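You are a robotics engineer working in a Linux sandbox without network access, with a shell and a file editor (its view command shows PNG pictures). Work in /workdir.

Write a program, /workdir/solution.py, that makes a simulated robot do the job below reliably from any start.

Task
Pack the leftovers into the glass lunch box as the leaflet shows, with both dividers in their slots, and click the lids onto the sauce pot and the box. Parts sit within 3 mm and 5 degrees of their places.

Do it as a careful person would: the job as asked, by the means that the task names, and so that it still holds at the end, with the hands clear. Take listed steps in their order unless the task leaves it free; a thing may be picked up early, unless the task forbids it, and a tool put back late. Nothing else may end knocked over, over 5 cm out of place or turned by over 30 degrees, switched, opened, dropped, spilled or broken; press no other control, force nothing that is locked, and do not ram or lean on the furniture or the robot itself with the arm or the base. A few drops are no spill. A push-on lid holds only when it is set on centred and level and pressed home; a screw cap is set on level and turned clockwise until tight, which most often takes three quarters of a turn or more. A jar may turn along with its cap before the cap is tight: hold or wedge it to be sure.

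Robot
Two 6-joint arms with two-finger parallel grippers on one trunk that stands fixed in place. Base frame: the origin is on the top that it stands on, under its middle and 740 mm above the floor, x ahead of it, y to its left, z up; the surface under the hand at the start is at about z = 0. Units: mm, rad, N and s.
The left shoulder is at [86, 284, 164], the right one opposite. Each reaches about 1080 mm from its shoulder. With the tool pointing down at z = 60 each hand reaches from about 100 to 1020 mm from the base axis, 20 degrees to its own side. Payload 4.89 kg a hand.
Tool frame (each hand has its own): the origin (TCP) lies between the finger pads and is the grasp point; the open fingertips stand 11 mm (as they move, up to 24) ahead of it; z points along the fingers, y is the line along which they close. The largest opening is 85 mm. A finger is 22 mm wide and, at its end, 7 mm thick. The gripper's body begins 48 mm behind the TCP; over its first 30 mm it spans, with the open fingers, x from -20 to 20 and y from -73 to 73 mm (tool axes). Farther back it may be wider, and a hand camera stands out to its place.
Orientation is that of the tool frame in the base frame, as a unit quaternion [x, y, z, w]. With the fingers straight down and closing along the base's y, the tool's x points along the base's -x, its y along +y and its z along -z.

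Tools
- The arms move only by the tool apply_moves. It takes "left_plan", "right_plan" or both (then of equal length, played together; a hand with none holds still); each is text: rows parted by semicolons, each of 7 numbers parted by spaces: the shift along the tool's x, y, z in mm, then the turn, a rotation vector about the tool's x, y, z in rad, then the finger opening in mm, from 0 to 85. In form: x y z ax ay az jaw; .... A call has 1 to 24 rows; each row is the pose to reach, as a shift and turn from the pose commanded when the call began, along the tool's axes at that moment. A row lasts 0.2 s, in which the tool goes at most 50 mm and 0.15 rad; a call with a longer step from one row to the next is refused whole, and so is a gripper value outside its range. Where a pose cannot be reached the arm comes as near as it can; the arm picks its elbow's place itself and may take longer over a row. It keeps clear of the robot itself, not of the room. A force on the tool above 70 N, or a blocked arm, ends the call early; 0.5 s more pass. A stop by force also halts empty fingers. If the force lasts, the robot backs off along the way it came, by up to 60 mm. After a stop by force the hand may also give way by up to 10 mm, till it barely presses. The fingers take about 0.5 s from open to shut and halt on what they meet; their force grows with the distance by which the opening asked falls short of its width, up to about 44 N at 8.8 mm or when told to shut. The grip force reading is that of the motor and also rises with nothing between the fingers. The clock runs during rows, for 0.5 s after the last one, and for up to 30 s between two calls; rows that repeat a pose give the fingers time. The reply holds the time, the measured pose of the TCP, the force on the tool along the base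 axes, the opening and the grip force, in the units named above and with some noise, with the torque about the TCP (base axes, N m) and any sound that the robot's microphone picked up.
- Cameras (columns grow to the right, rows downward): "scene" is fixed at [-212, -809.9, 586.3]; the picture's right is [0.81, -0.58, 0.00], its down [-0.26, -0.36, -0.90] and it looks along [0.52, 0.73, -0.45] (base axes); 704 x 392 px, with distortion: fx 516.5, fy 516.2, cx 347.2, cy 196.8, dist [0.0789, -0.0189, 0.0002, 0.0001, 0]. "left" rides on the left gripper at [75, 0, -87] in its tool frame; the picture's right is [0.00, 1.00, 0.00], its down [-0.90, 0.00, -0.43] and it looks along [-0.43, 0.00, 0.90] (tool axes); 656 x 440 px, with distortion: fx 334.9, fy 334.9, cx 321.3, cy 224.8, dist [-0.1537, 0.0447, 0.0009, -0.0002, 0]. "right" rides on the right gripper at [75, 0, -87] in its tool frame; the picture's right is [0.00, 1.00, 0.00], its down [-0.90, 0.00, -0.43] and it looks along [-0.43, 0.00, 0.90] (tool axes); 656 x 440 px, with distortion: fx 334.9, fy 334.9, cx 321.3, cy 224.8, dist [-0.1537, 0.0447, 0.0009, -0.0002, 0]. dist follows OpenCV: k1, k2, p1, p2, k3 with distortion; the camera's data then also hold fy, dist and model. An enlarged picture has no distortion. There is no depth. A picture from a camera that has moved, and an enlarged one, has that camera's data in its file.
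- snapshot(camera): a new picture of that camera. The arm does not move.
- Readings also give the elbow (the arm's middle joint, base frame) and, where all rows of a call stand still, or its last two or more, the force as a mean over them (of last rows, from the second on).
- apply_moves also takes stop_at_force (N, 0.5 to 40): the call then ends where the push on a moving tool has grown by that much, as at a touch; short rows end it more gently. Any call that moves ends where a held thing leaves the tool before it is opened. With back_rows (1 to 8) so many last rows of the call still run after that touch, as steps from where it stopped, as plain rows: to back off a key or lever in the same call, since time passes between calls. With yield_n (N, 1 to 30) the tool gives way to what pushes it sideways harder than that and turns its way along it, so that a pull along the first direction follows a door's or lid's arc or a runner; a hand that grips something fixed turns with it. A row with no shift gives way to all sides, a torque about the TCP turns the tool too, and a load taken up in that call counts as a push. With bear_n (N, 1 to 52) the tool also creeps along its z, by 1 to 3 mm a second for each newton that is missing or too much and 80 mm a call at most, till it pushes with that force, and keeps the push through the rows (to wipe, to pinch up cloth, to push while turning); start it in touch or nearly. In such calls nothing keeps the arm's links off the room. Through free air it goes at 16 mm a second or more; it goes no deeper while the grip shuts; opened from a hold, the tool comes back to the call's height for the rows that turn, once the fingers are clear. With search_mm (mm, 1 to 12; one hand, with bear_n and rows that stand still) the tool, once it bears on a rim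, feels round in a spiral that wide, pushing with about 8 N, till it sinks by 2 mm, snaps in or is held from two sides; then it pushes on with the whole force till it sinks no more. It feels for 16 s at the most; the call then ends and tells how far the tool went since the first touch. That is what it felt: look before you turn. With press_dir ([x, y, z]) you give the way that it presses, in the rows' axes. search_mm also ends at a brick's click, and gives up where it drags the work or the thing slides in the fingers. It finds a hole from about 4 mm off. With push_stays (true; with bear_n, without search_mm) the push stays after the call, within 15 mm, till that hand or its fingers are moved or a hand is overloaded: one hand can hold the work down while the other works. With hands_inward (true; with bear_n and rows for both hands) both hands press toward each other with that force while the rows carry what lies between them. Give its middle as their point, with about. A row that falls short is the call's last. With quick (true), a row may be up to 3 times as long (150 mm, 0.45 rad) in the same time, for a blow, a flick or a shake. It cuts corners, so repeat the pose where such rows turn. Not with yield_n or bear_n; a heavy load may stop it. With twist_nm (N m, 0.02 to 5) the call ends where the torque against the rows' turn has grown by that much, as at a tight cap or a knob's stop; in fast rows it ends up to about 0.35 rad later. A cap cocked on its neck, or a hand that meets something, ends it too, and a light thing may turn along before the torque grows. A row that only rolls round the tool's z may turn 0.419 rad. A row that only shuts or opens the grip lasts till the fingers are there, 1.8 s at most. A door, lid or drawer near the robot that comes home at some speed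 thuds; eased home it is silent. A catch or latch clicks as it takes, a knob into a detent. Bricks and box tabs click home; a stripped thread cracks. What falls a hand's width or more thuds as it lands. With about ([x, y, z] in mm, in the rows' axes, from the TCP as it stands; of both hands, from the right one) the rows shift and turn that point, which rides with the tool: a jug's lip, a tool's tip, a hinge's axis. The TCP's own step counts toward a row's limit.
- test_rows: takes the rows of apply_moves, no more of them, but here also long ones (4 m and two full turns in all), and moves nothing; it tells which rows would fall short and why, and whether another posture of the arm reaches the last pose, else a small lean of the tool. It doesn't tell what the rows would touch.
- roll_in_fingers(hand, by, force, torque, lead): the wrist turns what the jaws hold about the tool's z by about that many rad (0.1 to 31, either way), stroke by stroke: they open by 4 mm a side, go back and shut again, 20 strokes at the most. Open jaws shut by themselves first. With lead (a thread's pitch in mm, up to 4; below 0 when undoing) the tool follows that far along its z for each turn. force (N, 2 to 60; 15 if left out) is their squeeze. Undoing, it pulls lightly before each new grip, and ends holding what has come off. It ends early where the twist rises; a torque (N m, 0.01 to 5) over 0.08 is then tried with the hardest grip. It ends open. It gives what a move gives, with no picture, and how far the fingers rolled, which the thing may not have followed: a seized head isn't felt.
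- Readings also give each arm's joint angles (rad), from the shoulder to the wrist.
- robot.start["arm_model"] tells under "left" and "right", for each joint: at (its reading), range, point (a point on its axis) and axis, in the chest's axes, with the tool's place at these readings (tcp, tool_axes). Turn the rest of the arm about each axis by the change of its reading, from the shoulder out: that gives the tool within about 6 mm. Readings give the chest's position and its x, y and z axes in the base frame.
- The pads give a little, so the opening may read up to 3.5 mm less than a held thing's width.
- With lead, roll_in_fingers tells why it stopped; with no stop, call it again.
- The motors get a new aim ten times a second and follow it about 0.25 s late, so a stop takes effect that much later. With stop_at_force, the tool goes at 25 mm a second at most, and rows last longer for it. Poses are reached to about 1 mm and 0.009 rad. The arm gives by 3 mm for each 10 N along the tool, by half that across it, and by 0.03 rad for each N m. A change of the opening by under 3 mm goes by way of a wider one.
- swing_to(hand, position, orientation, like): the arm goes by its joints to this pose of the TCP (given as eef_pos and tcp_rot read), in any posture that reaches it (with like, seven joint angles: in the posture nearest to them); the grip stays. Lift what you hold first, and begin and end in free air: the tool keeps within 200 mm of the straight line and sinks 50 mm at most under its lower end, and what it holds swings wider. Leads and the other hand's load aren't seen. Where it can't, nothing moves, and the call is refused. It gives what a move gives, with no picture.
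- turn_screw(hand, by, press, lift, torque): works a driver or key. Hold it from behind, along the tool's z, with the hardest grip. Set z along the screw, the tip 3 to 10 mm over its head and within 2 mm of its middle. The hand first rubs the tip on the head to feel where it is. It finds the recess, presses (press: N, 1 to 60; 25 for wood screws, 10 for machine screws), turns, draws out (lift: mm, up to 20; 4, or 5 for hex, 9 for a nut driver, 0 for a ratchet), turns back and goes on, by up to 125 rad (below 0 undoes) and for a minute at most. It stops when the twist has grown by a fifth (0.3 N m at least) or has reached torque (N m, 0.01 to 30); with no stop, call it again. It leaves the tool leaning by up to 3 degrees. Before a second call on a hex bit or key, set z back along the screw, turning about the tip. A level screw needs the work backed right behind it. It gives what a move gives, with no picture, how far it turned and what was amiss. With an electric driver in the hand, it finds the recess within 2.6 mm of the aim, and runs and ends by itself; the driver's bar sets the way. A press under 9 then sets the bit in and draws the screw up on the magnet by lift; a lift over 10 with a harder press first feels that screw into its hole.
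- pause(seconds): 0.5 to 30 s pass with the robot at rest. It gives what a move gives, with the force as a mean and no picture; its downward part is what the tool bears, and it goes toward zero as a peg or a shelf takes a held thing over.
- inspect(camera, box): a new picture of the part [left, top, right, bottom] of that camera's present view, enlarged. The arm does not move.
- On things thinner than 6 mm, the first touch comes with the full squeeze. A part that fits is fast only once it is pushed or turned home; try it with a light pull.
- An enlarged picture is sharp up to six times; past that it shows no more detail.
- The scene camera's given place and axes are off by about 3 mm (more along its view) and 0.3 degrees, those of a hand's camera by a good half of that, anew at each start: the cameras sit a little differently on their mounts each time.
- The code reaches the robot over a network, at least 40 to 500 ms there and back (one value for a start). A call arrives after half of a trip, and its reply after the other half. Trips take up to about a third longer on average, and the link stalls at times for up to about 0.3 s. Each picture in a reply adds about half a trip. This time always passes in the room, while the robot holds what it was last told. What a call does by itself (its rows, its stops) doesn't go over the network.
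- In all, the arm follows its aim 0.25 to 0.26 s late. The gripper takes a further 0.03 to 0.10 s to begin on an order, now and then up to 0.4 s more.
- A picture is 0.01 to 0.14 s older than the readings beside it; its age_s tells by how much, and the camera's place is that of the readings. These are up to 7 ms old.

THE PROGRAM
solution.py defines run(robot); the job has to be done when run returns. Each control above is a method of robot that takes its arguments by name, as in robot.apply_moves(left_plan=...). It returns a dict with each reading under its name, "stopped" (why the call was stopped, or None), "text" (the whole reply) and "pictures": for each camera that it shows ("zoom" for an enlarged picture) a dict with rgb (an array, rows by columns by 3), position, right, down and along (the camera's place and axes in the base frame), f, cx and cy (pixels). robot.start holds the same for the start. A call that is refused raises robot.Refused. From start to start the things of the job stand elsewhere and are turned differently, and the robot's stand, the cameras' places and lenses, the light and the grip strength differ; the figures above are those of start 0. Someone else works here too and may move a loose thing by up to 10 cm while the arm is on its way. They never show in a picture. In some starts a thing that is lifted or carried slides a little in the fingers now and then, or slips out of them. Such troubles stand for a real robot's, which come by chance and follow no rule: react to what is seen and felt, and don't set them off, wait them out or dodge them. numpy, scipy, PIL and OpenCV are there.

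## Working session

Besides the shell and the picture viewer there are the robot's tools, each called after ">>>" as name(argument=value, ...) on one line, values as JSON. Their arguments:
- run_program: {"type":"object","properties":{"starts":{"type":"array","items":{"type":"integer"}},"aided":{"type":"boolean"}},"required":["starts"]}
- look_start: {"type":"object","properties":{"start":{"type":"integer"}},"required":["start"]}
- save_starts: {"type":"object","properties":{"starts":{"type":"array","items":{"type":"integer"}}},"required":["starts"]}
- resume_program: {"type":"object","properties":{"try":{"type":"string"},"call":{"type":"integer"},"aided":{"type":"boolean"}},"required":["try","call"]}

Start 0 reads:
clock: 0.0
left_eef_pos: [508.7, 368.3, 265.7]
left_tcp_rot: [0.0, 1.0, 0.0, 0.0]
left_force: [-0.1, 0.2, -0.9]
left_wrist_torque: [0.0, -0.01, -0.02]
left_finger_gap: 85.3
left_grasp_force: 0.1
left_joint angles: [-0.187, -0.124, 0.0, 1.895, 1.772, 1.571, -0.187]
left_elbow: [10.1, 401.9, 587.1]
right_eef_pos: [541.5, -147.6, 339.3]
right_tcp_rot: [0.0, 1.0, 0.0, 0.0]
right_force: [0.4, -0.6, -0.5]
right_wrist_torque: [0.0, -0.01, 0.0]
right_finger_gap: 85.3
right_grasp_force: 0.0
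right_joint angles: [0.271, 0.105, 0.0, 1.478, 1.585, 1.571, 0.271]
right_elbow: [98.2, -402.0, 587.6]
chest position: [0.2, 0.2, 164.0]
chest axes: [[1.0, 0.0, 0.0], [0.0, 1.0, 0.0], [0.0, 0.0, 1.0]]
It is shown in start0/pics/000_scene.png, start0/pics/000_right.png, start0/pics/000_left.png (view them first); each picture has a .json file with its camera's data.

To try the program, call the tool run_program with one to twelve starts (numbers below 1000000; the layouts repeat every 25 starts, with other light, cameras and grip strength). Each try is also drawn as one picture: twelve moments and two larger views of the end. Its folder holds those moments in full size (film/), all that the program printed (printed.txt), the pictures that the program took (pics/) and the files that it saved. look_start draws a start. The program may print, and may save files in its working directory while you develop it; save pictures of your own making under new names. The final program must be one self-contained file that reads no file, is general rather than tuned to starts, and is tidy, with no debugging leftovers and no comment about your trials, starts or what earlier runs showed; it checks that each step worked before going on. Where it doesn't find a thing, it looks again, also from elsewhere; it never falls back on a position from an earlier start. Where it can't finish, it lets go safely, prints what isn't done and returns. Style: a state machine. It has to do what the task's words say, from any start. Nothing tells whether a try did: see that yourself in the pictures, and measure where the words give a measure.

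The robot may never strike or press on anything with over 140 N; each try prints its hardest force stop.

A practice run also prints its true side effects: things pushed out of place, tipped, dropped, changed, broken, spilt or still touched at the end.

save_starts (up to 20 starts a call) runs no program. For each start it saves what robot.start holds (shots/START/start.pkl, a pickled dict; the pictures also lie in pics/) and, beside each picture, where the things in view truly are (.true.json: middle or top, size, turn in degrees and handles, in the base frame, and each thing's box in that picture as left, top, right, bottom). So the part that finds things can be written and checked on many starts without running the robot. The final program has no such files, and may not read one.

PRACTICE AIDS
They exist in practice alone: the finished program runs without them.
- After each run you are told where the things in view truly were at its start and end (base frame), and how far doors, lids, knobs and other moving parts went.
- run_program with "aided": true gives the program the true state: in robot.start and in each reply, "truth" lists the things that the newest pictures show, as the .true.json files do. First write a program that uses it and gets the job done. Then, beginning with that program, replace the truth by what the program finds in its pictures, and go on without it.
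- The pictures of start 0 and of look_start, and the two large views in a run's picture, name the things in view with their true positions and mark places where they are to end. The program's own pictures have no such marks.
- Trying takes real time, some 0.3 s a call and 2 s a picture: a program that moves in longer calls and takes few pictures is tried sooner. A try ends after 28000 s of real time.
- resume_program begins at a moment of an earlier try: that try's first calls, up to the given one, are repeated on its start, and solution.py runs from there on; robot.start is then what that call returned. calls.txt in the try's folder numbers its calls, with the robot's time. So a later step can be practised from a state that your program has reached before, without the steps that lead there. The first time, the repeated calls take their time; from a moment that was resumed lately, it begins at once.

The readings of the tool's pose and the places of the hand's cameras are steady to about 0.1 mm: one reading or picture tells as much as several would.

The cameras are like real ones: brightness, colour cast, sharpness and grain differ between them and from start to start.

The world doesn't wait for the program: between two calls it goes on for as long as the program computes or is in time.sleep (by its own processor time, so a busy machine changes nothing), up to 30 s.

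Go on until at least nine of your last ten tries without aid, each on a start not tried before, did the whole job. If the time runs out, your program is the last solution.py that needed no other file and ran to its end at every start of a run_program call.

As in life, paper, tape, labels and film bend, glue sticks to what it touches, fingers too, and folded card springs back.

```bash
cd /workdir; ls -laR . | head -50; cat start0/pics/*.json; nproc; free -g; python3 -c "import cv2, scipy, numpy; print(cv2.__version__, scipy.__version__, numpy.__version__)"
```

```text
.:
total 16
drwxr-xr-x  4 agent agent 4096 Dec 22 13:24 .
drwxr-xr-x 22 root  root  4096 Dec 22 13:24 ..
drwxr-xr-x  2 agent agent 4096 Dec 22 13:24 pics
drwxr-xr-x  3 agent agent 4096 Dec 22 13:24 start0

./pics:
total 8
drwxr-xr-x 2 agent agent 4096 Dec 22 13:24 .
drwxr-xr-x 4 agent agent 4096 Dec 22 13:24 ..

./start0:
total 12
drwxr-xr-x 3 agent agent 4096 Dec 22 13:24 .
drwxr-xr-x 4 agent agent 4096 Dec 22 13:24 ..
drwxr-xr-x 2 agent agent 4096 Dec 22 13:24 pics

./start0/pics:
total 1004
drwxr-xr-x 2 agent agent   4096 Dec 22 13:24 .
drwxr-xr-x 3 agent agent   4096 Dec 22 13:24 ..
-rw-r--r-- 1 agent agent    271 Jan  1  1970 000_left.json
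-rw-r--r-- 1 agent agent 317442 Jan  1  1970 000_left.png
-rw-r--r-- 1 agent agent    273 Jan  1  1970 000_right.json
-rw-r--r-- 1 agent agent 343003 Jan  1  1970 000_right.png
-rw-r--r-- 1 agent agent    274 Jan  1  1970 000_scene.json
-rw-r--r-- 1 agent agent 340111 Jan  1  1970 000_scene.png
{"position": [434.1, 367.9, 353.7], "right": [-0.0004, 1.0, 0.0007], "down": [0.9035, 0.0001, 0.4286], "along": [0.4286, 0.0008, -0.9035], "f": 334.9, "cx": 321.3, "cy": 224.8, "fy": 334.9, "dist": [-0.1537, 0.0447, 0.0009, -0.0002, 0], "model": "radial", "age_s": 0.024}{"position": [467.1, -147.4, 427.1], "right": [-0.0003, 1.0, 0.0008], "down": [0.9033, -0.0002, 0.4289], "along": [0.4289, 0.0007, -0.9033], "f": 334.9, "cx": 321.3, "cy": 224.8, "fy": 334.9, "dist": [-0.1537, 0.0447, 0.0009, -0.0002, 0], "model": "radial", "age_s": 0.047}{"position": [-212.0, -809.9, 586.3], "right": [0.8138, -0.5812, 0.0], "down": [-0.2589, -0.3625, -0.8953], "along": [0.5203, 0.7286, -0.4454], "f": 516.5, "cx": 347.2, "cy": 196.8, "fy": 516.2, "dist": [0.0789, -0.0189, 0.0002, 0.0001, 0], "model": "radial", "age_s": 0.07}2
               total        used        free      shared  buff/cache   available
Mem:               3           0           3           0           0           3
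Swap:              0           0           0
4.12.0 1.16.1 2.3.5
```

View /workdir/start0/pics/000_scene.png

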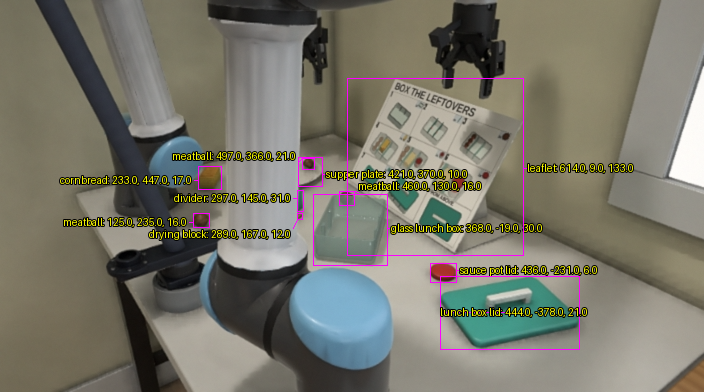

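View /workdir/start0/pics/000_right.png

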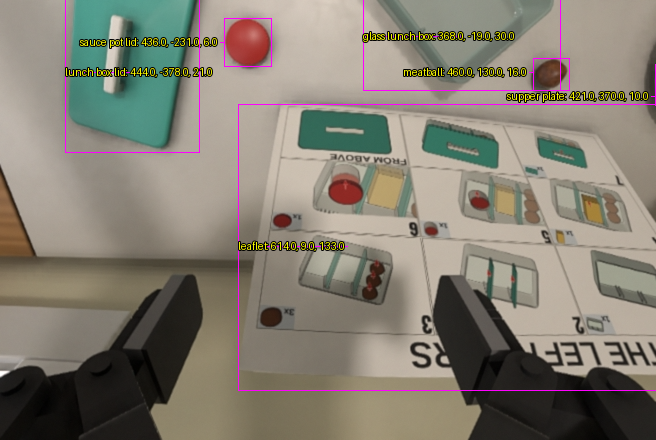

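View /workdir/start0/pics/000_left.png

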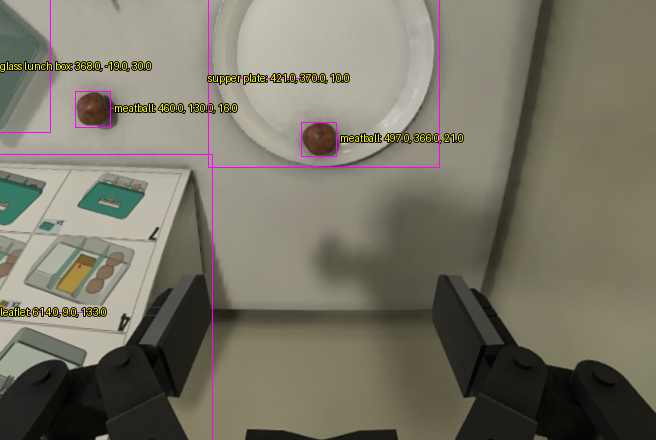

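>>> save_starts(starts=[0,1,2,3,4,5,6,7,8,9,10,11])

```text
shots/0: start.pkl, pics/000_scene.true.json, pics/000_right.true.json, pics/000_left.true.json
shots/1: start.pkl, pics/000_scene.true.json, pics/000_right.true.json, pics/000_left.true.json
shots/2: start.pkl, pics/000_scene.true.json, pics/000_right.true.json, pics/000_left.true.json
shots/3: start.pkl, pics/000_scene.true.json, pics/000_right.true.json, pics/000_left.true.json
shots/4: start.pkl, pics/000_scene.true.json, pics/000_right.true.json, pics/000_left.true.json
shots/5: start.pkl, pics/000_scene.true.json, pics/000_right.true.json, pics/000_left.true.json
shots/6: start.pkl, pics/000_scene.true.json, pics/000_right.true.json, pics/000_left.true.json
shots/7: start.pkl, pics/000_scene.true.json, pics/000_right.true.json, pics/000_left.true.json
shots/8: start.pkl, pics/000_scene.true.json, pics/000_right.true.json, pics/000_left.true.json
shots/9: start.pkl, pics/000_scene.true.json, pics/000_right.true.json, pics/000_left.true.json
shots/10: start.pkl, pics/000_scene.true.json, pics/000_right.true.json, pics/000_left.true.json
shots/11: start.pkl, pics/000_scene.true.json, pics/000_right.true.json, pics/000_left.true.json
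```

>>> look_start(start=1)

```text
clock: 0.0
left_eef_pos: [630.1, 491.5, 316.8]
left_tcp_rot: [0.0, 1.0, 0.0, 0.0]
left_force: [0.1, -0.4, -0.5]
left_wrist_torque: [0.03, 0.02, 0.01]
left_finger_gap: 85.3
left_grasp_force: 0.0
left_joint angles: [-0.361, 0.159, 0.0, 1.475, 1.634, 1.571, -0.361]
left_elbow: [126.2, 438.2, 582.5]
right_eef_pos: [474.5, -17.3, 346.8]
right_tcp_rot: [0.0, 1.0, 0.0, 0.0]
right_force: [-0.4, 0.3, 0.0]
right_wrist_torque: [0.03, -0.02, -0.01]
right_finger_gap: 85.0
right_grasp_force: 0.0
right_joint angles: [0.538, 0.166, 0.0, 1.391, 1.557, 1.571, 0.538]
right_elbow: [115.8, -379.2, 583.1]
chest position: [0.0, -0.1, 164.0]
chest axes: [[1.0, 0.0, 0.0], [0.0, 1.0, 0.0], [0.0, 0.0, 1.0]]
pictures: runs/002_start1/pics/000_scene.png, runs/002_start1/pics/000_right.png, runs/002_start1/pics/000_left.png
```

```bash
cd /workdir; cat shots/0/pics/000_scene.true.json; echo; cat shots/0/pics/000_right.true.json; echo; python3 -c "
import pickle
d=pickle.load(open('shots/0/start.pkl','rb'))
for k,v in d.items():
    if k=='pictures':
        for c,p in v.items(): print(c,{a:(b if a!='rgb' else b.shape) for a,b in p.items()})
    else: print(k,':',v)
"
python3 -c "
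from PIL import Image
import numpy as np
for n,rng in enumerate([range(0,6),range(6,12)]):
    ims=[np.array(Image.open(f'shots/{i}/pics/000_scene.png').convert('RGB')) for i in rng]
    Image.fromarray(np.vstack([np.hstack(ims[j:j+2]) for j in range(0,6,2)])).save(f'pics/scenes{n}.png')
"
```

```text
{"time_s": 0.0, "things": [{"name": "glass lunch box", "centre": [368.0, -19.0, 30.0], "size": [192.0, 128.0, 60.0], "yaw": 43.0, "tilt": 0, "foot_top_z": [0.0, 60.0], "box": [313, 194, 387, 265]}, {"name": "divider", "centre": [297.0, 145.0, 31.0], "size": [4.0, 118.0, 49.0], "yaw": -71.0, "tilt": 0, "foot_top_z": [6.0, 55.0], "box": [297, 190, 303, 211]}, {"name": "meatball", "centre": [125.0, 235.0, 16.0], "size": [34.0, 32.0, 32.0], "yaw": -66.0, "tilt": 0, "foot_top_z": [0.0, 32.0], "box": [193, 213, 209, 227]}, {"name": "meatball", "centre": [460.0, 130.0, 16.0], "size": [34.0, 32.0, 32.0], "yaw": -84.0, "tilt": 0, "foot_top_z": [0.0, 32.0], "box": [339, 191, 354, 205]}, {"name": "meatball", "centre": [497.0, 366.0, 21.0], "size": [34.0, 32.0, 32.0], "yaw": 16.0, "tilt": 0, "foot_top_z": [5.0, 37.0], "box": [302, 158, 314, 169]}, {"name": "cornbread", "centre": [233.0, 447.0, 17.0], "size": [40.0, 76.0, 34.0], "yaw": -37.0, "tilt": 0, "foot_top_z": [0.0, 34.0], "box": [198, 166, 221, 189]}, {"name": "sauce pot lid", "centre": [436.0, -231.0, 6.0], "size": [50.0, 50.0, 11.0], "yaw": 102.0, "tilt": 0, "foot_top_z": [0.0, 11.0], "box": [430, 263, 456, 282]}, {"name": "lunch box lid", "centre": [444.0, -378.0, 21.0], "size": [200.0, 136.0, 41.0], "yaw": 161.0, "tilt": 0, "foot_top_z": [0.0, 41.0], "handles": [[444.0, -378.0, 34.0]], "box": [440, 276, 579, 349]}, {"name": "supper plate", "centre": [421.0, 370.0, 10.0], "size": [210.0, 210.0, 19.0], "yaw": -82.0, "tilt": 0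, "foot_top_z": [0.0, 19.0], "box": [298, 157, 322, 186]}, {"name": "leaflet", "centre": [614.0, 9.0, 133.0], "size": [420.0, 193.0, 265.0], "yaw": -93.0, "tilt": 0, "foot_top_z": [0.0, 265.0], "box": [347, 78, 523, 255]}, {"name": "drying block", "centre": [289.0, 167.0, 12.0], "size": [90.0, 70.0, 24.0], "yaw": -71.0, "tilt": 0, "foot_top_z": [0.0, 24.0], "box": [297, 213, 302, 219]}]}
{"time_s": 0.0, "things": [{"name": "glass lunch box", "centre": [368.0, -19.0, 30.0], "size": [192.0, 128.0, 60.0], "yaw": 43.0, "tilt": 0, "foot_top_z": [0.0, 60.0], "box": [363, -17, 560, 90]}, {"name": "divider", "centre": [297.0, 145.0, 31.0], "size": [4.0, 118.0, 49.0], "yaw": -71.0, "tilt": 0, "foot_top_z": [6.0, 55.0]}, {"name": "meatball", "centre": [125.0, 235.0, 16.0], "size": [34.0, 32.0, 32.0], "yaw": -66.0, "tilt": 0, "foot_top_z": [0.0, 32.0]}, {"name": "meatball", "centre": [460.0, 130.0, 16.0], "size": [34.0, 32.0, 32.0], "yaw": -84.0, "tilt": 0, "foot_top_z": [0.0, 32.0], "box": [533, 58, 569, 90]}, {"name": "meatball", "centre": [497.0, 366.0, 21.0], "size": [34.0, 32.0, 32.0], "yaw": 16.0, "tilt": 0, "foot_top_z": [5.0, 37.0]}, {"name": "cornbread", "centre": [233.0, 447.0, 17.0], "size": [40.0, 76.0, 34.0], "yaw": -37.0, "tilt": 0, "foot_top_z": [0.0, 34.0]}, {"name": "sauce pot lid", "centre": [436.0, -231.0, 6.0], "size": [50.0, 50.0, 11.0], "yaw": 102.0, "tilt": 0, "foot_top_z": [0.0, 11.0], "box": [224, 18, 271, 66]}, {"name": "lunch box lid", "centre": [444.0, -378.0, 21.0], "size": [200.0, 136.0, 41.0], "yaw": 161.0, "tilt": 0, "foot_top_z": [0.0, 41.0], "handles": [[444.0, -378.0, 34.0]], "box": [65, -13, 199, 152]}, {"name": "supper plate", "centre": [421.0, 370.0, 10.0], "size": [210.0, 210.0, 19.0], "yaw": -82.0, "tilt": 0, "foot_top_z": [0.0, 19.0], "box":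 [655, 64, 659, 105]}, {"name": "leaflet", "centre": [614.0, 9.0, 133.0], "size": [420.0, 193.0, 265.0], "yaw": -93.0, "tilt": 0, "foot_top_z": [0.0, 265.0], "box": [238, 104, 659, 390]}, {"name": "drying block", "centre": [289.0, 167.0, 12.0], "size": [90.0, 70.0, 24.0], "yaw": -71.0, "tilt": 0, "foot_top_z": [0.0, 24.0]}]}
stopped : None
text : clock: 0.0
left_eef_pos: [508.7, 368.3, 265.7]
left_tcp_rot: [0.0, 1.0, 0.0, 0.0]
left_force: [-0.1, 0.2, -0.9]
left_wrist_torque: [0.0, -0.01, -0.02]
left_finger_gap: 85.3
left_grasp_force: 0.1
left_joint angles: [-0.187, -0.124, 0.0, 1.895, 1.772, 1.571, -0.187]
left_elbow: [10.1, 401.9, 587.1]
right_eef_pos: [541.5, -147.6, 339.3]
right_tcp_rot: [0.0, 1.0, 0.0, 0.0]
right_force: [0.4, -0.6, -0.5]
right_wrist_torque: [0.0, -0.01, 0.0]
right_finger_gap: 85.3
right_grasp_force: 0.0
right_joint angles: [0.271, 0.105, 0.0, 1.478, 1.585, 1.571, 0.271]
right_elbow: [98.2, -402.0, 587.6]
chest position: [0.2, 0.2, 164.0]
chest axes: [[1.0, 0.0, 0.0], [0.0, 1.0, 0.0], [0.0, 0.0, 1.0]]
clock : 0.0
left_eef_pos : [508.7, 368.3, 265.7]
left_tcp_rot : [0.0, 1.0, 0.0, 0.0]
left_force : [-0.1, 0.2, -0.9]
left_wrist_torque : [0.0, -0.01, -0.02]
left_finger_gap : 85.3
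left_grasp_force : 0.1
left_joint angles : [-0.187, -0.124, 0.0, 1.895, 1.772, 1.571, -0.187]
left_elbow : [10.1, 401.9, 587.1]
right_eef_pos : [541.5, -147.6, 339.3]
right_tcp_rot : [0.0, 1.0, 0.0, 0.0]
right_force : [0.4, -0.6, -0.5]
right_wrist_torque : [0.0, -0.01, 0.0]
right_finger_gap : 85.3
right_grasp_force : 0.0
right_joint angles : [0.271, 0.105, 0.0, 1.478, 1.585, 1.571, 0.271]
right_elbow : [98.2, -402.0, 587.6]
chest position : [0.2, 0.2, 164.0]
chest axes : [[1.0, 0.0, 0.0], [0.0, 1.0, 0.0], [0.0, 0.0, 1.0]]
scene {'position': array([-212. , -809.9,  586.3]), 'right': array([ 0.8138, -0.5812,  0.    ]), 'down': array([-0.2589, -0.3625, -0.8953]), 'along': array([ 0.5203,  0.7286, -0.4454]), 'f': 516.5, 'cx': 347.2, 'cy': 196.8, 'fy': 516.2, 'dist': array([ 0.0789, -0.0189,  0.0002,  0.0001,  0.    ]), 'model': 'radial', 'age_s': 0.07, 'rgb': (392, 704, 3)}
right {'position': array([ 467.1, -147.4,  427.1]), 'right': array([-3.e-04,  1.e+00,  8.e-04]), 'down': array([ 9.033e-01, -2.000e-04,  4.289e-01]), 'along': array([ 4.289e-01,  7.000e-04, -9.033e-01]), 'f': 334.9, 'cx': 321.3, 'cy': 224.8, 'fy': 334.9, 'dist': array([-0.1537,  0.0447,  0.0009, -0.0002,  0.    ]), 'model': 'radial', 'age_s': 0.047, 'rgb': (440, 656, 3)}
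left {'position': array([434.1, 367.9, 353.7]), 'right': array([-4.e-04,  1.e+00,  7.e-04]), 'down': array([9.035e-01, 1.000e-04, 4.286e-01]), 'along': array([ 4.286e-01,  8.000e-04, -9.035e-01]), 'f': 334.9, 'cx': 321.3, 'cy': 224.8, 'fy': 334.9, 'dist': array([-0.1537,  0.0447,  0.0009, -0.0002,  0.    ]), 'model': 'radial', 'age_s': 0.024, 'rgb': (440, 656, 3)}
arm_model : {'left': {'at': [-0.18658, -0.12427, 0.0, 1.89525, 1.77081, 1.5708, -0.18658], 'range': [[-2.96706, 2.96706], [-1.65806, 1.95477], [0.0, 0.0], [0.03491, 2.86234], [-1.15192, 4.76475], [-2.96706, 2.96706], [-3.05433, 3.05433]], 'point': [[60.0, 420.0, 0.0], [85.6, 284.4, 0.0], [85.6, 284.4, 0.0], [9.5, 403.3, 421.8], [387.0, 474.6, 343.9], [410.6, 349.8, 343.9], [508.8, 368.3, 243.9]], 'axis': [[0.0, 0.0, -1.0], [-0.1855, 0.9827, 0.0], [0.0, 0.0, 0.0], [-0.1855, 0.9827, 0.0], [0.1855, -0.9827, 0.0], [0.9827, 0.1855, 0.0], [0.0, 0.0001, 1.0]], 'slides': [False, False, False, False, False, False, False], 'tcp': [508.8, 368.3, 101.8], 'tool_axes': [[-1.0, 0.0001, 0.0], [0.0001, 1.0, -0.0001], [0.0, -0.0001, -1.0]]}, 'right': {'at': [0.27035, 0.10524, 0.0, 1.47917, 1.58458, 1.5708, 0.27035], 'range': [[-2.96706, 2.96706], [-1.65806, 1.95477], [0.0, 0.0], [0.03491, 2.86234], [-1.15192, 4.76475], [-2.96706, 2.96706], [-3.05433, 3.05433]], 'point': [[60.0, -420.0, 0.0], [23.1, -287.0, 0.0], [23.1, -287.0, 0.0], [101.1, -401.3, 422.7], [478.9, -296.7, 417.4], [444.9, -174.3, 417.4], [541.3, -147.6, 317.4]], 'axis': [[0.0, 0.0, 1.0], [-0.267, 0.9637, 0.0], [0.0, 0.0, 0.0], [-0.267, 0.9637, 0.0], [0.267, -0.9637, 0.0], [-0.9637, -0.267, -0.0002], [0.0002, 0.0001, -1.0]], 'slides': [False, False, False, False, False, False, False], 'tcp': [541.4, -147.6, 175.4], 'tool_axes': [[-1.0, 0.0, -0.0002], [0.0, 1.0, 0.0001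], [0.0002, 0.0001, -1.0]]}}
```

View /workdir/pics/scenes0.png

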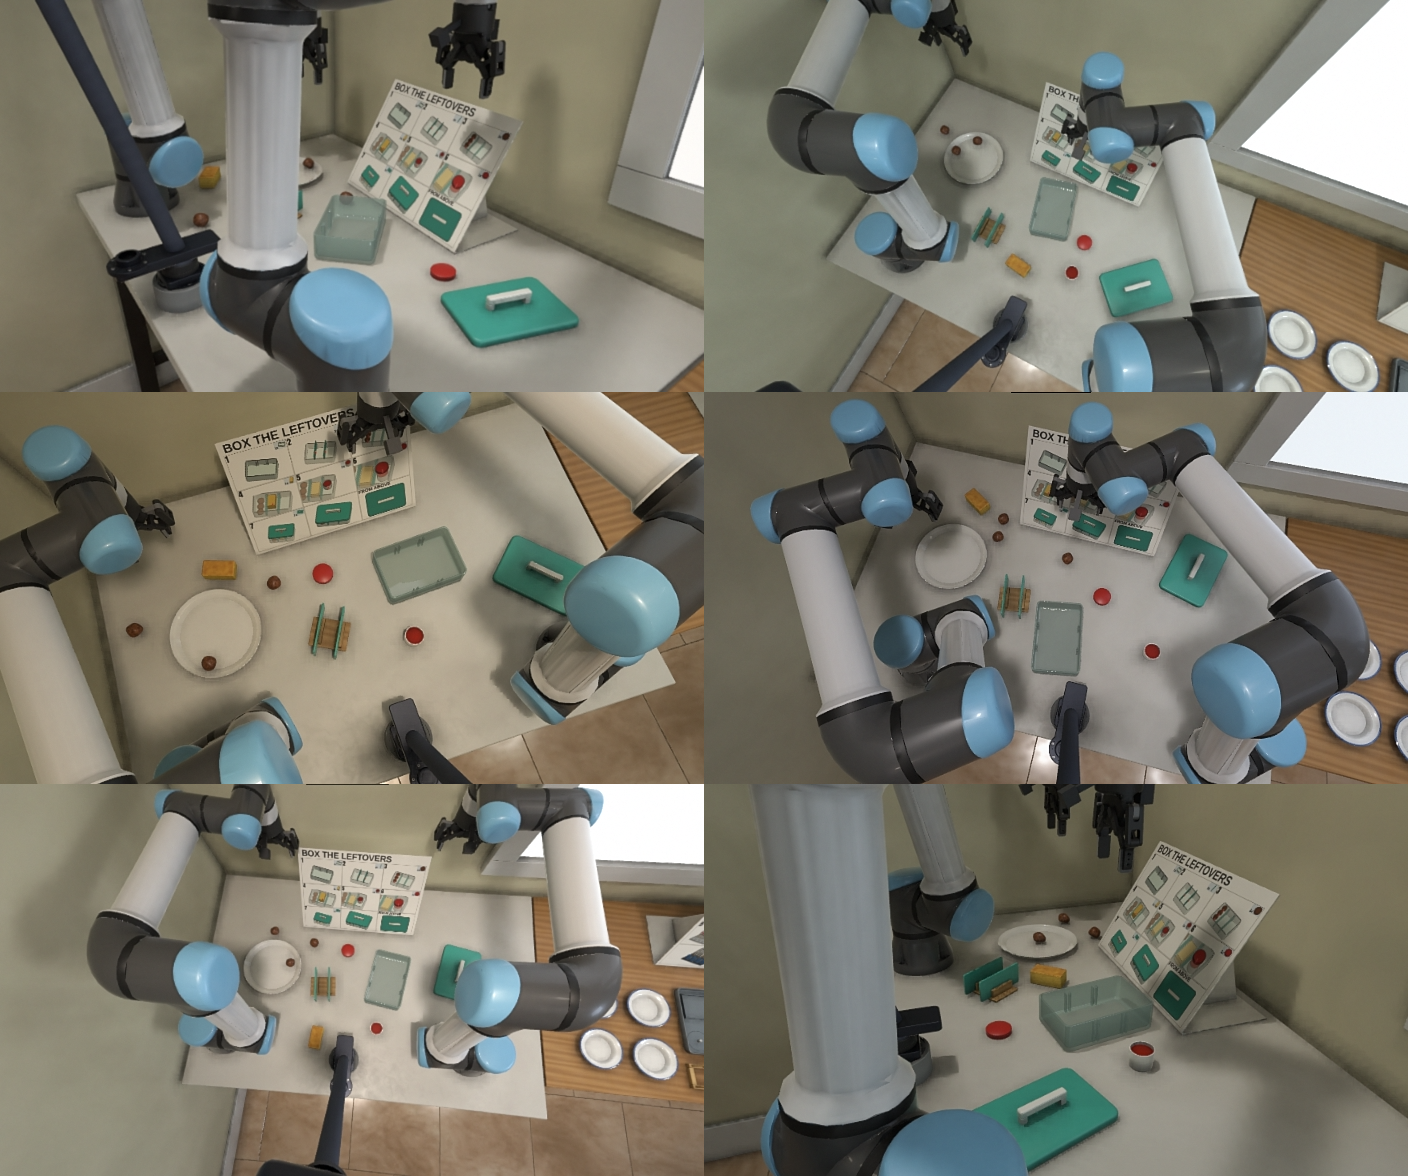

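View /workdir/pics/scenes1.png

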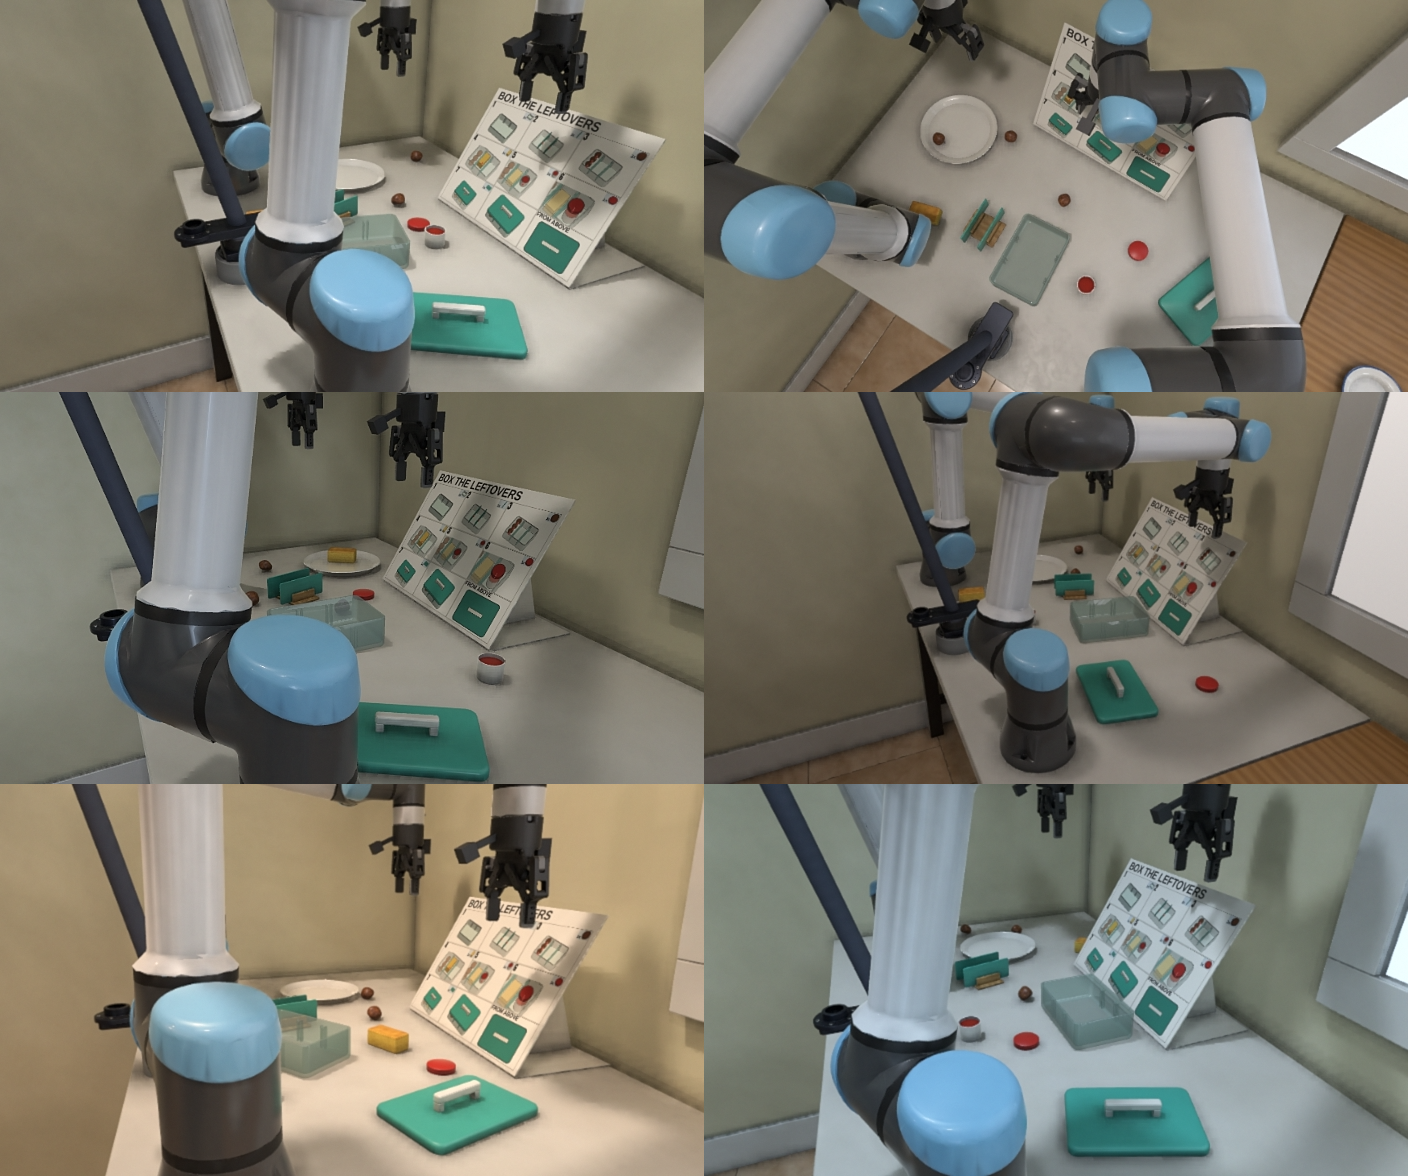

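>>> save_starts(starts=[12,13,14])

```text
shots/12: start.pkl, pics/000_scene.true.json, pics/000_right.true.json, pics/000_left.true.json
shots/13: start.pkl, pics/000_scene.true.json, pics/000_right.true.json, pics/000_left.true.json
shots/14: start.pkl, pics/000_scene.true.json, pics/000_right.true.json, pics/000_left.true.json
```

View /workdir/runs/002_start1/pics/000_scene.png

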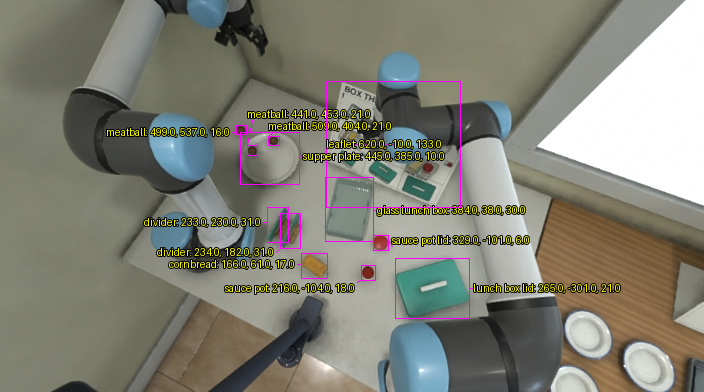

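```bash
cd /workdir; python3 -c "
import json,pickle
for i in range(12):
    d=json.load(open(f'shots/{i}/pics/000_scene.true.json'))
    s=pickle.load(open(f'shots/{i}/start.pkl','rb'))
    print('---',i, s['left_eef_pos'], s['right_eef_pos'], s['chest position'], s['arm_model']['left']['point'][0], s['arm_model']['right']['point'][0], s['pictures']['left']['f'], s['pictures']['left']['rgb'].shape, s['pictures']['left']['dist'], s['pictures']['right']['f'])
    for t in d['things']:
        print('  ',t['name'],t['centre'],t['size'] if i in (1,2) else '',t['yaw'],t['tilt'], {k:v for k,v in t.items() if k not in ('name','centre','size','yaw','tilt','box','foot_top_z','handles')})
"
```

```text
--- 0 [508.7, 368.3, 265.7] [541.5, -147.6, 339.3] [0.2, 0.2, 164.0] [60.0, 420.0, 0.0] [60.0, -420.0, 0.0] 334.9 (440, 656, 3) [-0.1537  0.0447  0.0009 -0.0002  0.    ] 334.9
   glass lunch box [368.0, -19.0, 30.0]  43.0 0 {}
   divider [297.0, 145.0, 31.0]  -71.0 0 {}
   meatball [125.0, 235.0, 16.0]  -66.0 0 {}
   meatball [460.0, 130.0, 16.0]  -84.0 0 {}
   meatball [497.0, 366.0, 21.0]  16.0 0 {}
   cornbread [233.0, 447.0, 17.0]  -37.0 0 {}
   sauce pot lid [436.0, -231.0, 6.0]  102.0 0 {}
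   lunch box lid [444.0, -378.0, 21.0]  161.0 0 {}
   supper plate [421.0, 370.0, 10.0]  -82.0 0 {}
   leaflet [614.0, 9.0, 133.0]  -93.0 0 {}
   drying block [289.0, 167.0, 12.0]  -71.0 0 {}
--- 1 [630.1, 491.5, 316.8] [474.5, -17.3, 346.8] [0.0, -0.1, 164.0] [60.0, 420.0, 0.0] [60.0, -420.0, 0.0] 334.9 (440, 656, 3) [-0.1537  0.0447  0.0009 -0.0002  0.    ] 334.9
   glass lunch box [384.0, 38.0, 30.0] [192.0, 128.0, 60.0] 13.0 0 {}
   divider [233.0, 230.0, 31.0] [4.0, 118.0, 49.0] -89.0 0 {}
   divider [234.0, 182.0, 31.0] [4.0, 118.0, 49.0] -89.0 0 {}
   meatball [509.0, 404.0, 21.0] [34.0, 32.0, 32.0] -94.0 0 {}
   meatball [499.0, 537.0, 16.0] [34.0, 32.0, 32.0] -8.0 0 {}
   meatball [441.0, 453.0, 21.0] [34.0, 32.0, 32.0] -13.0 0 {}
   cornbread [166.0, 61.0, 17.0] [40.0, 76.0, 34.0] 170.0 0 {}
   sauce pot [216.0, -104.0, 18.0] [44.0, 44.0, 36.0] 115.0 0 {}
   sauce pot lid [329.0, -101.0, 6.0] [50.0, 50.0, 11.0] -177.0 0 {}
   lunch box lid [265.0, -301.0, 21.0] [200.0, 136.0, 41.0] -49.0 0 {}
   leaflet [620.0, -10.0, 133.0] [420.0, 193.0, 265.0] -90.0 0 {}
   supper plate [445.0, 385.0, 10.0] [210.0, 210.0, 19.0] -93.0 0 {}
--- 2 [492.1, 378.7, 302.0] [552.0, -98.0, 307.7] [-0.1, -0.1, 163.8] [60.0, 420.0, 0.0] [60.0, -420.0, 0.0] 334.9 (440, 656, 3) [-0.1537  0.0447  0.0009 -0.0002  0.    ] 334.9
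   glass lunch box [363.0, -159.0, 30.0] [192.0, 128.0, 60.0] -88.0 0 {}
   divider [287.0, 113.0, 31.0] [4.0, 118.0, 49.0] -118.0 0 {}
   divider [265.0, 71.0, 31.0] [4.0, 118.0, 49.0] -118.0 0 {}
   meatball [434.0, 183.0, 16.0] [34.0, 32.0, 32.0] 118.0 0 {}
   meatball [293.0, 373.0, 21.0] [34.0, 32.0, 32.0] 169.0 0 {}
   meatball [424.0, 517.0, 16.0] [34.0, 32.0, 32.0] 23.0 0 {}
   cornbread [505.0, 297.0, 17.0] [40.0, 76.0, 34.0] -19.0 0 {}
   sauce pot [205.0, -91.0, 18.0] [44.0, 44.0, 36.0] -43.0 0 {}
   sauce pot lid [423.0, 63.0, 6.0] [50.0, 50.0, 11.0] 124.0 0 {}
   lunch box lid [255.0, -437.0, 21.0] [200.0, 136.0, 41.0] 43.0 0 {}
   leaflet [618.0, -5.0, 133.0] [420.0, 193.0, 265.0] -89.0 0 {}
   supper plate [360.0, 342.0, 10.0] [210.0, 210.0, 19.0] -90.0 0 {}
   drying block [276.0, 92.0, 12.0] [90.0, 70.0, 24.0] -118.0 0 {}
--- 3 [336.9, 448.8, 309.1] [465.8, 89.9, 265.0] [-0.1, -0.0, 163.9] [60.0, 420.0, 0.0] [60.0, -420.0, 0.0] 334.9 (440, 656, 3) [-0.1537  0.0447  0.0009 -0.0002  0.    ] 334.9
   glass lunch box [187.0, 76.0, 30.0]  9.0 0 {}
   divider [271.0, 250.0, 31.0]  -81.0 0 {}
   divider [279.0, 203.0, 31.0]  -81.0 0 {}
   meatball [515.0, 325.0, 16.0]  -65.0 0 {}
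   meatball [453.0, 325.0, 16.0]  145.0 0 {}
   meatball [433.0, 103.0, 16.0]  -55.0 0 {}
   cornbread [553.0, 419.0, 17.0]  -34.0 0 {}
   sauce pot [213.0, -180.0, 18.0]  -50.0 0 {}
   sauce pot lid [343.0, -21.0, 6.0]  -29.0 0 {}
   lunch box lid [488.0, -265.0, 21.0]  164.0 0 {}
   leaflet [605.0, 61.0, 133.0]  -92.0 0 {}
   supper plate [360.0, 442.0, 10.0]  -90.0 0 {}
   drying block [275.0, 226.0, 12.0]  -81.0 0 {}
--- 4 [602.8, 258.9, 272.2] [621.2, -273.4, 327.4] [-0.1, 0.0, 163.9] [60.0, 420.0, 0.0] [60.0, -420.0, 0.0] 334.9 (440, 656, 3) [-0.1537  0.0447  0.0009 -0.0002  0.    ] 334.9
   glass lunch box [290.0, -130.0, 30.0]  170.0 0 {}
   divider [251.0, 124.0, 31.0]  -85.0 0 {}
   divider [255.0, 76.0, 31.0]  -85.0 0 {}
   meatball [328.0, 228.0, 21.0]  86.0 0 {}
   meatball [414.0, 149.0, 16.0]  -165.0 0 {}
   meatball [449.0, 304.0, 16.0]  111.0 0 {}
   cornbread [66.0, 103.0, 17.0]  -95.0 0 {}
   sauce pot [114.0, -102.0, 18.0]  -96.0 0 {}
   sauce pot lid [399.0, 21.0, 6.0]  -46.0 0 {}
   lunch box lid [343.0, -386.0, 21.0]  -12.0 0 {}
   leaflet [576.0, -10.0, 133.0]  -90.0 0 {}
   supper plate [310.0, 292.0, 10.0]  -90.0 0 {}
--- 5 [446.3, 555.7, 274.6] [386.5, 40.0, 331.0] [-0.2, 0.0, 163.9] [60.0, 420.0, 0.0] [60.0, -420.0, 0.0] 334.9 (440, 656, 3) [-0.1537  0.0447  0.0009 -0.0002  0.    ] 334.9
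   glass lunch box [369.0, 42.0, 30.0]  9.0 0 {}
   divider [186.0, 252.0, 31.0]  -55.0 0 {}
   divider [213.0, 212.0, 31.0]  -55.0 0 {}
   meatball [522.0, 438.0, 16.0]  33.0 0 {}
   meatball [473.0, 562.0, 16.0]  85.0 0 {}
   meatball [364.0, 437.0, 21.0]  97.0 0 {}
   cornbread [329.0, 230.0, 17.0]  52.0 0 {}
   sauce pot [400.0, -101.0, 18.0]  -32.0 0 {}
   sauce pot lid [181.0, 69.0, 6.0]  19.0 0 {}
   lunch box lid [200.0, -177.0, 21.0]  19.0 0 {}
   supper plate [359.0, 435.0, 10.0]  -90.0 0 {}
   leaflet [607.0, 171.0, 133.0]  -89.0 0 {}
   drying block [199.0, 232.0, 12.0]  -55.0 0 {}
--- 6 [489.4, 341.5, 287.5] [543.1, -140.9, 311.7] [0.2, -0.2, 164.1] [60.0, 420.0, 0.0] [60.0, -420.0, 0.0] 334.9 (440, 656, 3) [-0.1537  0.0447  0.0009 -0.0002  0.    ] 334.9
   glass lunch box [220.0, -40.0, 30.0]  167.0 0 {}
   divider [224.0, 149.0, 31.0]  -72.0 0 {}
   divider [239.0, 104.0, 31.0]  -72.0 0 {}
   meatball [411.0, 139.0, 16.0]  165.0 0 {}
   meatball [601.0, 382.0, 16.0]  -75.0 0 {}
   cornbread [84.0, 160.0, 17.0]  -95.0 0 {}
   sauce pot [392.0, -59.0, 18.0]  173.0 0 {}
   sauce pot lid [402.0, 24.0, 6.0]  -3.0 0 {}
   lunch box lid [287.0, -300.0, 21.0]  -30.0 0 {}
   leaflet [619.0, -78.0, 133.0]  -88.0 0 {}
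   supper plate [360.0, 342.0, 10.0]  -90.0 0 {}
   drying block [231.0, 127.0, 12.0]  -72.0 0 {}
--- 7 [475.6, 356.7, 321.2] [474.7, -0.5, 340.6] [0.1, -0.1, 163.8] [60.0, 420.0, 0.0] [60.0, -420.0, 0.0] 334.9 (440, 656, 3) [-0.1537  0.0447  0.0009 -0.0002  0.    ] 334.9
   glass lunch box [205.0, 15.0, 30.0]  -177.0 0 {}
   divider [218.0, 188.0, 31.0]  -88.0 0 {}
   divider [220.0, 140.0, 31.0]  -88.0 0 {}
   meatball [386.0, 22.0, 16.0]  -44.0 0 {}
   meatball [471.0, 241.0, 16.0]  -100.0 0 {}
   meatball [363.0, 403.0, 21.0]  -144.0 0 {}
   cornbread [173.0, 313.0, 17.0]  -166.0 0 {}
   sauce pot [220.0, -133.0, 18.0]  29.0 0 {}
   sauce pot lid [367.0, -206.0, 6.0]  -64.0 0 {}
   lunch box lid [345.0, -400.0, 21.0]  159.0 0 {}
   leaflet [627.0, -2.0, 133.0]  -92.0 0 {}
   supper plate [418.0, 376.0, 10.0]  -87.0 0 {}
   drying block [219.0, 164.0, 12.0]  -88.0 0 {}
--- 8 [425.0, 488.4, 320.4] [473.7, 32.3, 288.0] [0.1, 0.1, 163.9] [60.0, 420.0, 0.0] [60.0, -420.0, 0.0] 334.9 (440, 656, 3) [-0.1537  0.0447  0.0009 -0.0002  0.    ] 334.9
   glass lunch box [267.0, -10.0, 30.0]  179.0 0 {}
   divider [291.0, 253.0, 31.0]  -74.0 0 {}
   divider [304.0, 207.0, 31.0]  -74.0 0 {}
   meatball [355.0, 102.0, 16.0]  -164.0 0 {}
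   meatball [293.0, 445.0, 16.0]  97.0 0 {}
   meatball [195.0, 233.0, 16.0]  -14.0 0 {}
   cornbread [510.0, 427.0, 22.0]  -126.0 0 {}
   sauce pot [456.0, -249.0, 18.0]  5.0 0 {}
   sauce pot lid [442.0, 170.0, 6.0]  -134.0 0 {}
   lunch box lid [245.0, -330.0, 21.0]  -32.0 0 {}
   leaflet [623.0, 33.0, 133.0]  -92.0 0 {}
   supper plate [496.0, 400.0, 10.0]  -73.0 0 {}
   drying block [298.0, 230.0, 12.0]  -74.0 0 {}
--- 9 [569.8, 310.0, 254.2] [602.4, -181.1, 295.5] [0.0, 0.2, 163.9] [60.0, 420.0, 0.0] [60.0, -420.0, 0.0] 334.9 (440, 656, 3) [-0.1537  0.0447  0.0009 -0.0002  0.    ] 334.9
   glass lunch box [402.0, -85.0, 30.0]  -12.0 0 {}
   divider [415.0, 168.0, 31.0]  -109.0 0 {}
   divider [400.0, 122.0, 31.0]  -109.0 0 {}
   meatball [463.0, 247.0, 16.0]  12.0 0 {}
   meatball [561.0, 426.0, 16.0]  -34.0 0 {}
   cornbread [103.0, 226.0, 17.0]  -102.0 0 {}
   sauce pot [212.0, 29.0, 18.0]  -164.0 0 {}
   sauce pot lid [485.0, -399.0, 6.0]  -26.0 0 {}
   lunch box lid [281.0, -335.0, 21.0]  -101.0 0 {}
   leaflet [633.0, -32.0, 133.0]  -91.0 0 {}
   supper plate [360.0, 342.0, 10.0]  -90.0 0 {}
   drying block [407.0, 145.0, 12.0]  -109.0 0 {}
--- 10 [558.7, 287.8, 280.6] [527.7, -190.2, 265.6] [-0.3, -0.0, 163.9] [60.0, 420.0, 0.0] [60.0, -420.0, 0.0] 334.9 (440, 656, 3) [-0.1537  0.0447  0.0009 -0.0002  0.    ] 334.9
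   glass lunch box [205.0, -11.0, 30.0]  -55.0 0 {}
   divider [228.0, 197.0, 31.0]  -76.0 0 {}
   divider [240.0, 151.0, 31.0]  -76.0 0 {}
   meatball [469.0, 316.0, 16.0]  -79.0 0 {}
   meatball [427.0, 150.0, 16.0]  -16.0 0 {}
   cornbread [393.0, -21.0, 17.0]  26.0 0 {}
   sauce pot lid [441.0, -151.0, 6.0]  -179.0 0 {}
   lunch box lid [390.0, -298.0, 21.0]  -163.0 0 {}
   leaflet [632.0, -9.0, 133.0]  -89.0 0 {}
   supper plate [360.0, 392.0, 10.0]  -90.0 0 {}
   drying block [234.0, 174.0, 12.0]  -76.0 0 {}
--- 11 [456.3, 407.8, 320.6] [557.5, -61.6, 313.9] [-0.1, -0.0, 163.9] [60.0, 420.0, 0.0] [60.0, -420.0, 0.0] 334.9 (440, 656, 3) [-0.1537  0.0447  0.0009 -0.0002  0.    ] 334.9
   glass lunch box [377.0, -1.0, 30.0]  91.0 0 {}
   divider [219.0, 291.0, 31.0]  -76.0 0 {}
   divider [231.0, 244.0, 31.0]  -76.0 0 {}
   meatball [251.0, 604.0, 16.0]  71.0 0 {}
   meatball [292.0, 135.0, 16.0]  -115.0 0 {}
   meatball [394.0, 545.0, 16.0]  24.0 0 {}
   cornbread [543.0, 340.0, 17.0]  -133.0 0 {}
   sauce pot [143.0, 22.0, 18.0]  5.0 0 {}
   sauce pot lid [240.0, -37.0, 6.0]  81.0 0 {}
   lunch box lid [324.0, -300.0, 21.0]  160.0 0 {}
   leaflet [567.0, 61.0, 133.0]  -88.0 0 {}
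   supper plate [310.0, 442.0, 10.0]  -90.0 0 {}
   drying block [225.0, 268.0, 12.0]  -76.0 0 {}
```

```bash
mkdir -p /workdir/dev; cd /workdir; cat > dev/base0.py <<'EOF'
import time, pickle
import numpy as np
import cv2
from scipy.spatial.transform import Rotation as Rot

DOWN = np.diag([-1.0, 1.0, -1.0])
def rz(a): return Rot.from_euler('z', a).as_matrix()
def ry(a): return Rot.from_euler('y', a).as_matrix()
def rx(a): return Rot.from_euler('x', a).as_matrix()
def down(yaw, pitch=0.0): return rz(yaw) @ DOWN @ ry(pitch)
CAM = np.array([75., 0, -87]); CAMT = np.arcsin(0.4288)

class Rig:
    def __init__(s, robot):
        s.r = robot; s.last = robot.start
        s.p = {h: np.array(robot.start[h+'_eef_pos'], float) for h in ('left','right')}
        s.R = {h: Rot.from_quat(robot.start[h+'_tcp_rot']).as_matrix() for h in ('left','right')}
        s.j = {h: min(85., robot.start[h+'_finger_gap']) for h in ('left','right')}
        s.truth = {}
    def go(s, h, p=None, R=None, jaw=None, step=45, hold=0, **kw):
        p = s.p[h] if p is None else np.array(p, float); R = s.R[h] if R is None else R
        jaw = s.j[h] if jaw is None else jaw
        while True:
            d = s.R[h].T @ (p - s.p[h]); w = Rot.from_matrix(s.R[h].T @ R).as_rotvec()
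            n = max(1, int(np.ceil(max(np.linalg.norm(d)/step, np.linalg.norm(w)/0.14))))
            m = min(n, 24-hold)
            rows = [[*(d*i/n), *(w*i/n), jaw] for i in range(1, m+1)]
            if m == n: rows += [rows[-1]]*hold
            t=time.time()
            s.last = s.r.apply_moves(**{h+'_plan': '; '.join(' '.join('%.4f' % v for v in r) for r in rows)}, **kw)
            s.p[h] = s.p[h] + s.R[h] @ d*m/n; s.R[h] = s.R[h] @ Rot.from_rotvec(w*m/n).as_matrix(); s.j[h] = jaw
            L=s.last
            print(h, 't', L['clock'], 'cmd', s.p[h].round(1), 'got', L[h+'_eef_pos'], 'rerr', (Rot.from_quat(L[h+'_tcp_rot'])*Rot.from_matrix(s.R[h]).inv()).as_rotvec().round(4), 'F', L[h+'_force'], 'T', L[h+'_wrist_torque'],'gap', L[h+'_finger_gap'], L[h+'_grasp_force'], 'stop', L['stopped'], list(L.get('pictures',{})), '%.1fs'%(time.time()-t))
            if m == n or s.last['stopped']: return s.last
    def look(s, h, tgt, dist, yaw, lean=0.0):
        R = down(yaw, CAMT - lean)
        al = R @ np.array([-np.sin(CAMT), 0, np.cos(CAMT)])
        s.go(h, np.array(tgt, float) - al*dist - R @ CAM, R, hold=1)
        return s.r.snapshot(camera=h)
EOF
cat dev/base0.py > solution.py; cat >> solution.py <<'EOF'

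def run(robot):
    g = Rig(robot)
    print([a for a in dir(robot) if not a.startswith('_')])
    g.go('left', [400, 400, 350])
    print(g.last['text'])
    r = g.look('right', [620,-10,133], 330, 0, 0.9)
    print(r['text'])
    for b in ([100,60,330,230],[320,60,550,230],[100,200,330,370],[320,200,550,370]):
        r = robot.inspect(camera='right', box=b)
    print(r['text']); print({k:(v if k!='rgb' else v.shape) for k,v in r['pictures']['zoom'].items()})
    g.look('right', [384,38,30], 250, 0.2)
    g.look('right', [384,38,30], 250, 1.8, 0.5)
    robot.inspect(camera='right', box=[180,120,480,320])
    g.look('right', [270,-104,10], 220, 1.57, 0.5)
    robot.inspect(camera='right', box=[180,120,480,320])
    g.look('right', [265,-301,10], 280, 0.7, 0.3)
    g.look('right', [330,-250,0], 520, 0, 0)
    g.look('left', [330,300,0], 520, 0, 0)
    g.look('left', [233,206,30], 220, -0.7, 0.45)
    robot.inspect(camera='left', box=[180,120,480,320])
    robot.snapshot(camera='scene')
EOF
```

```text
(no output)
```

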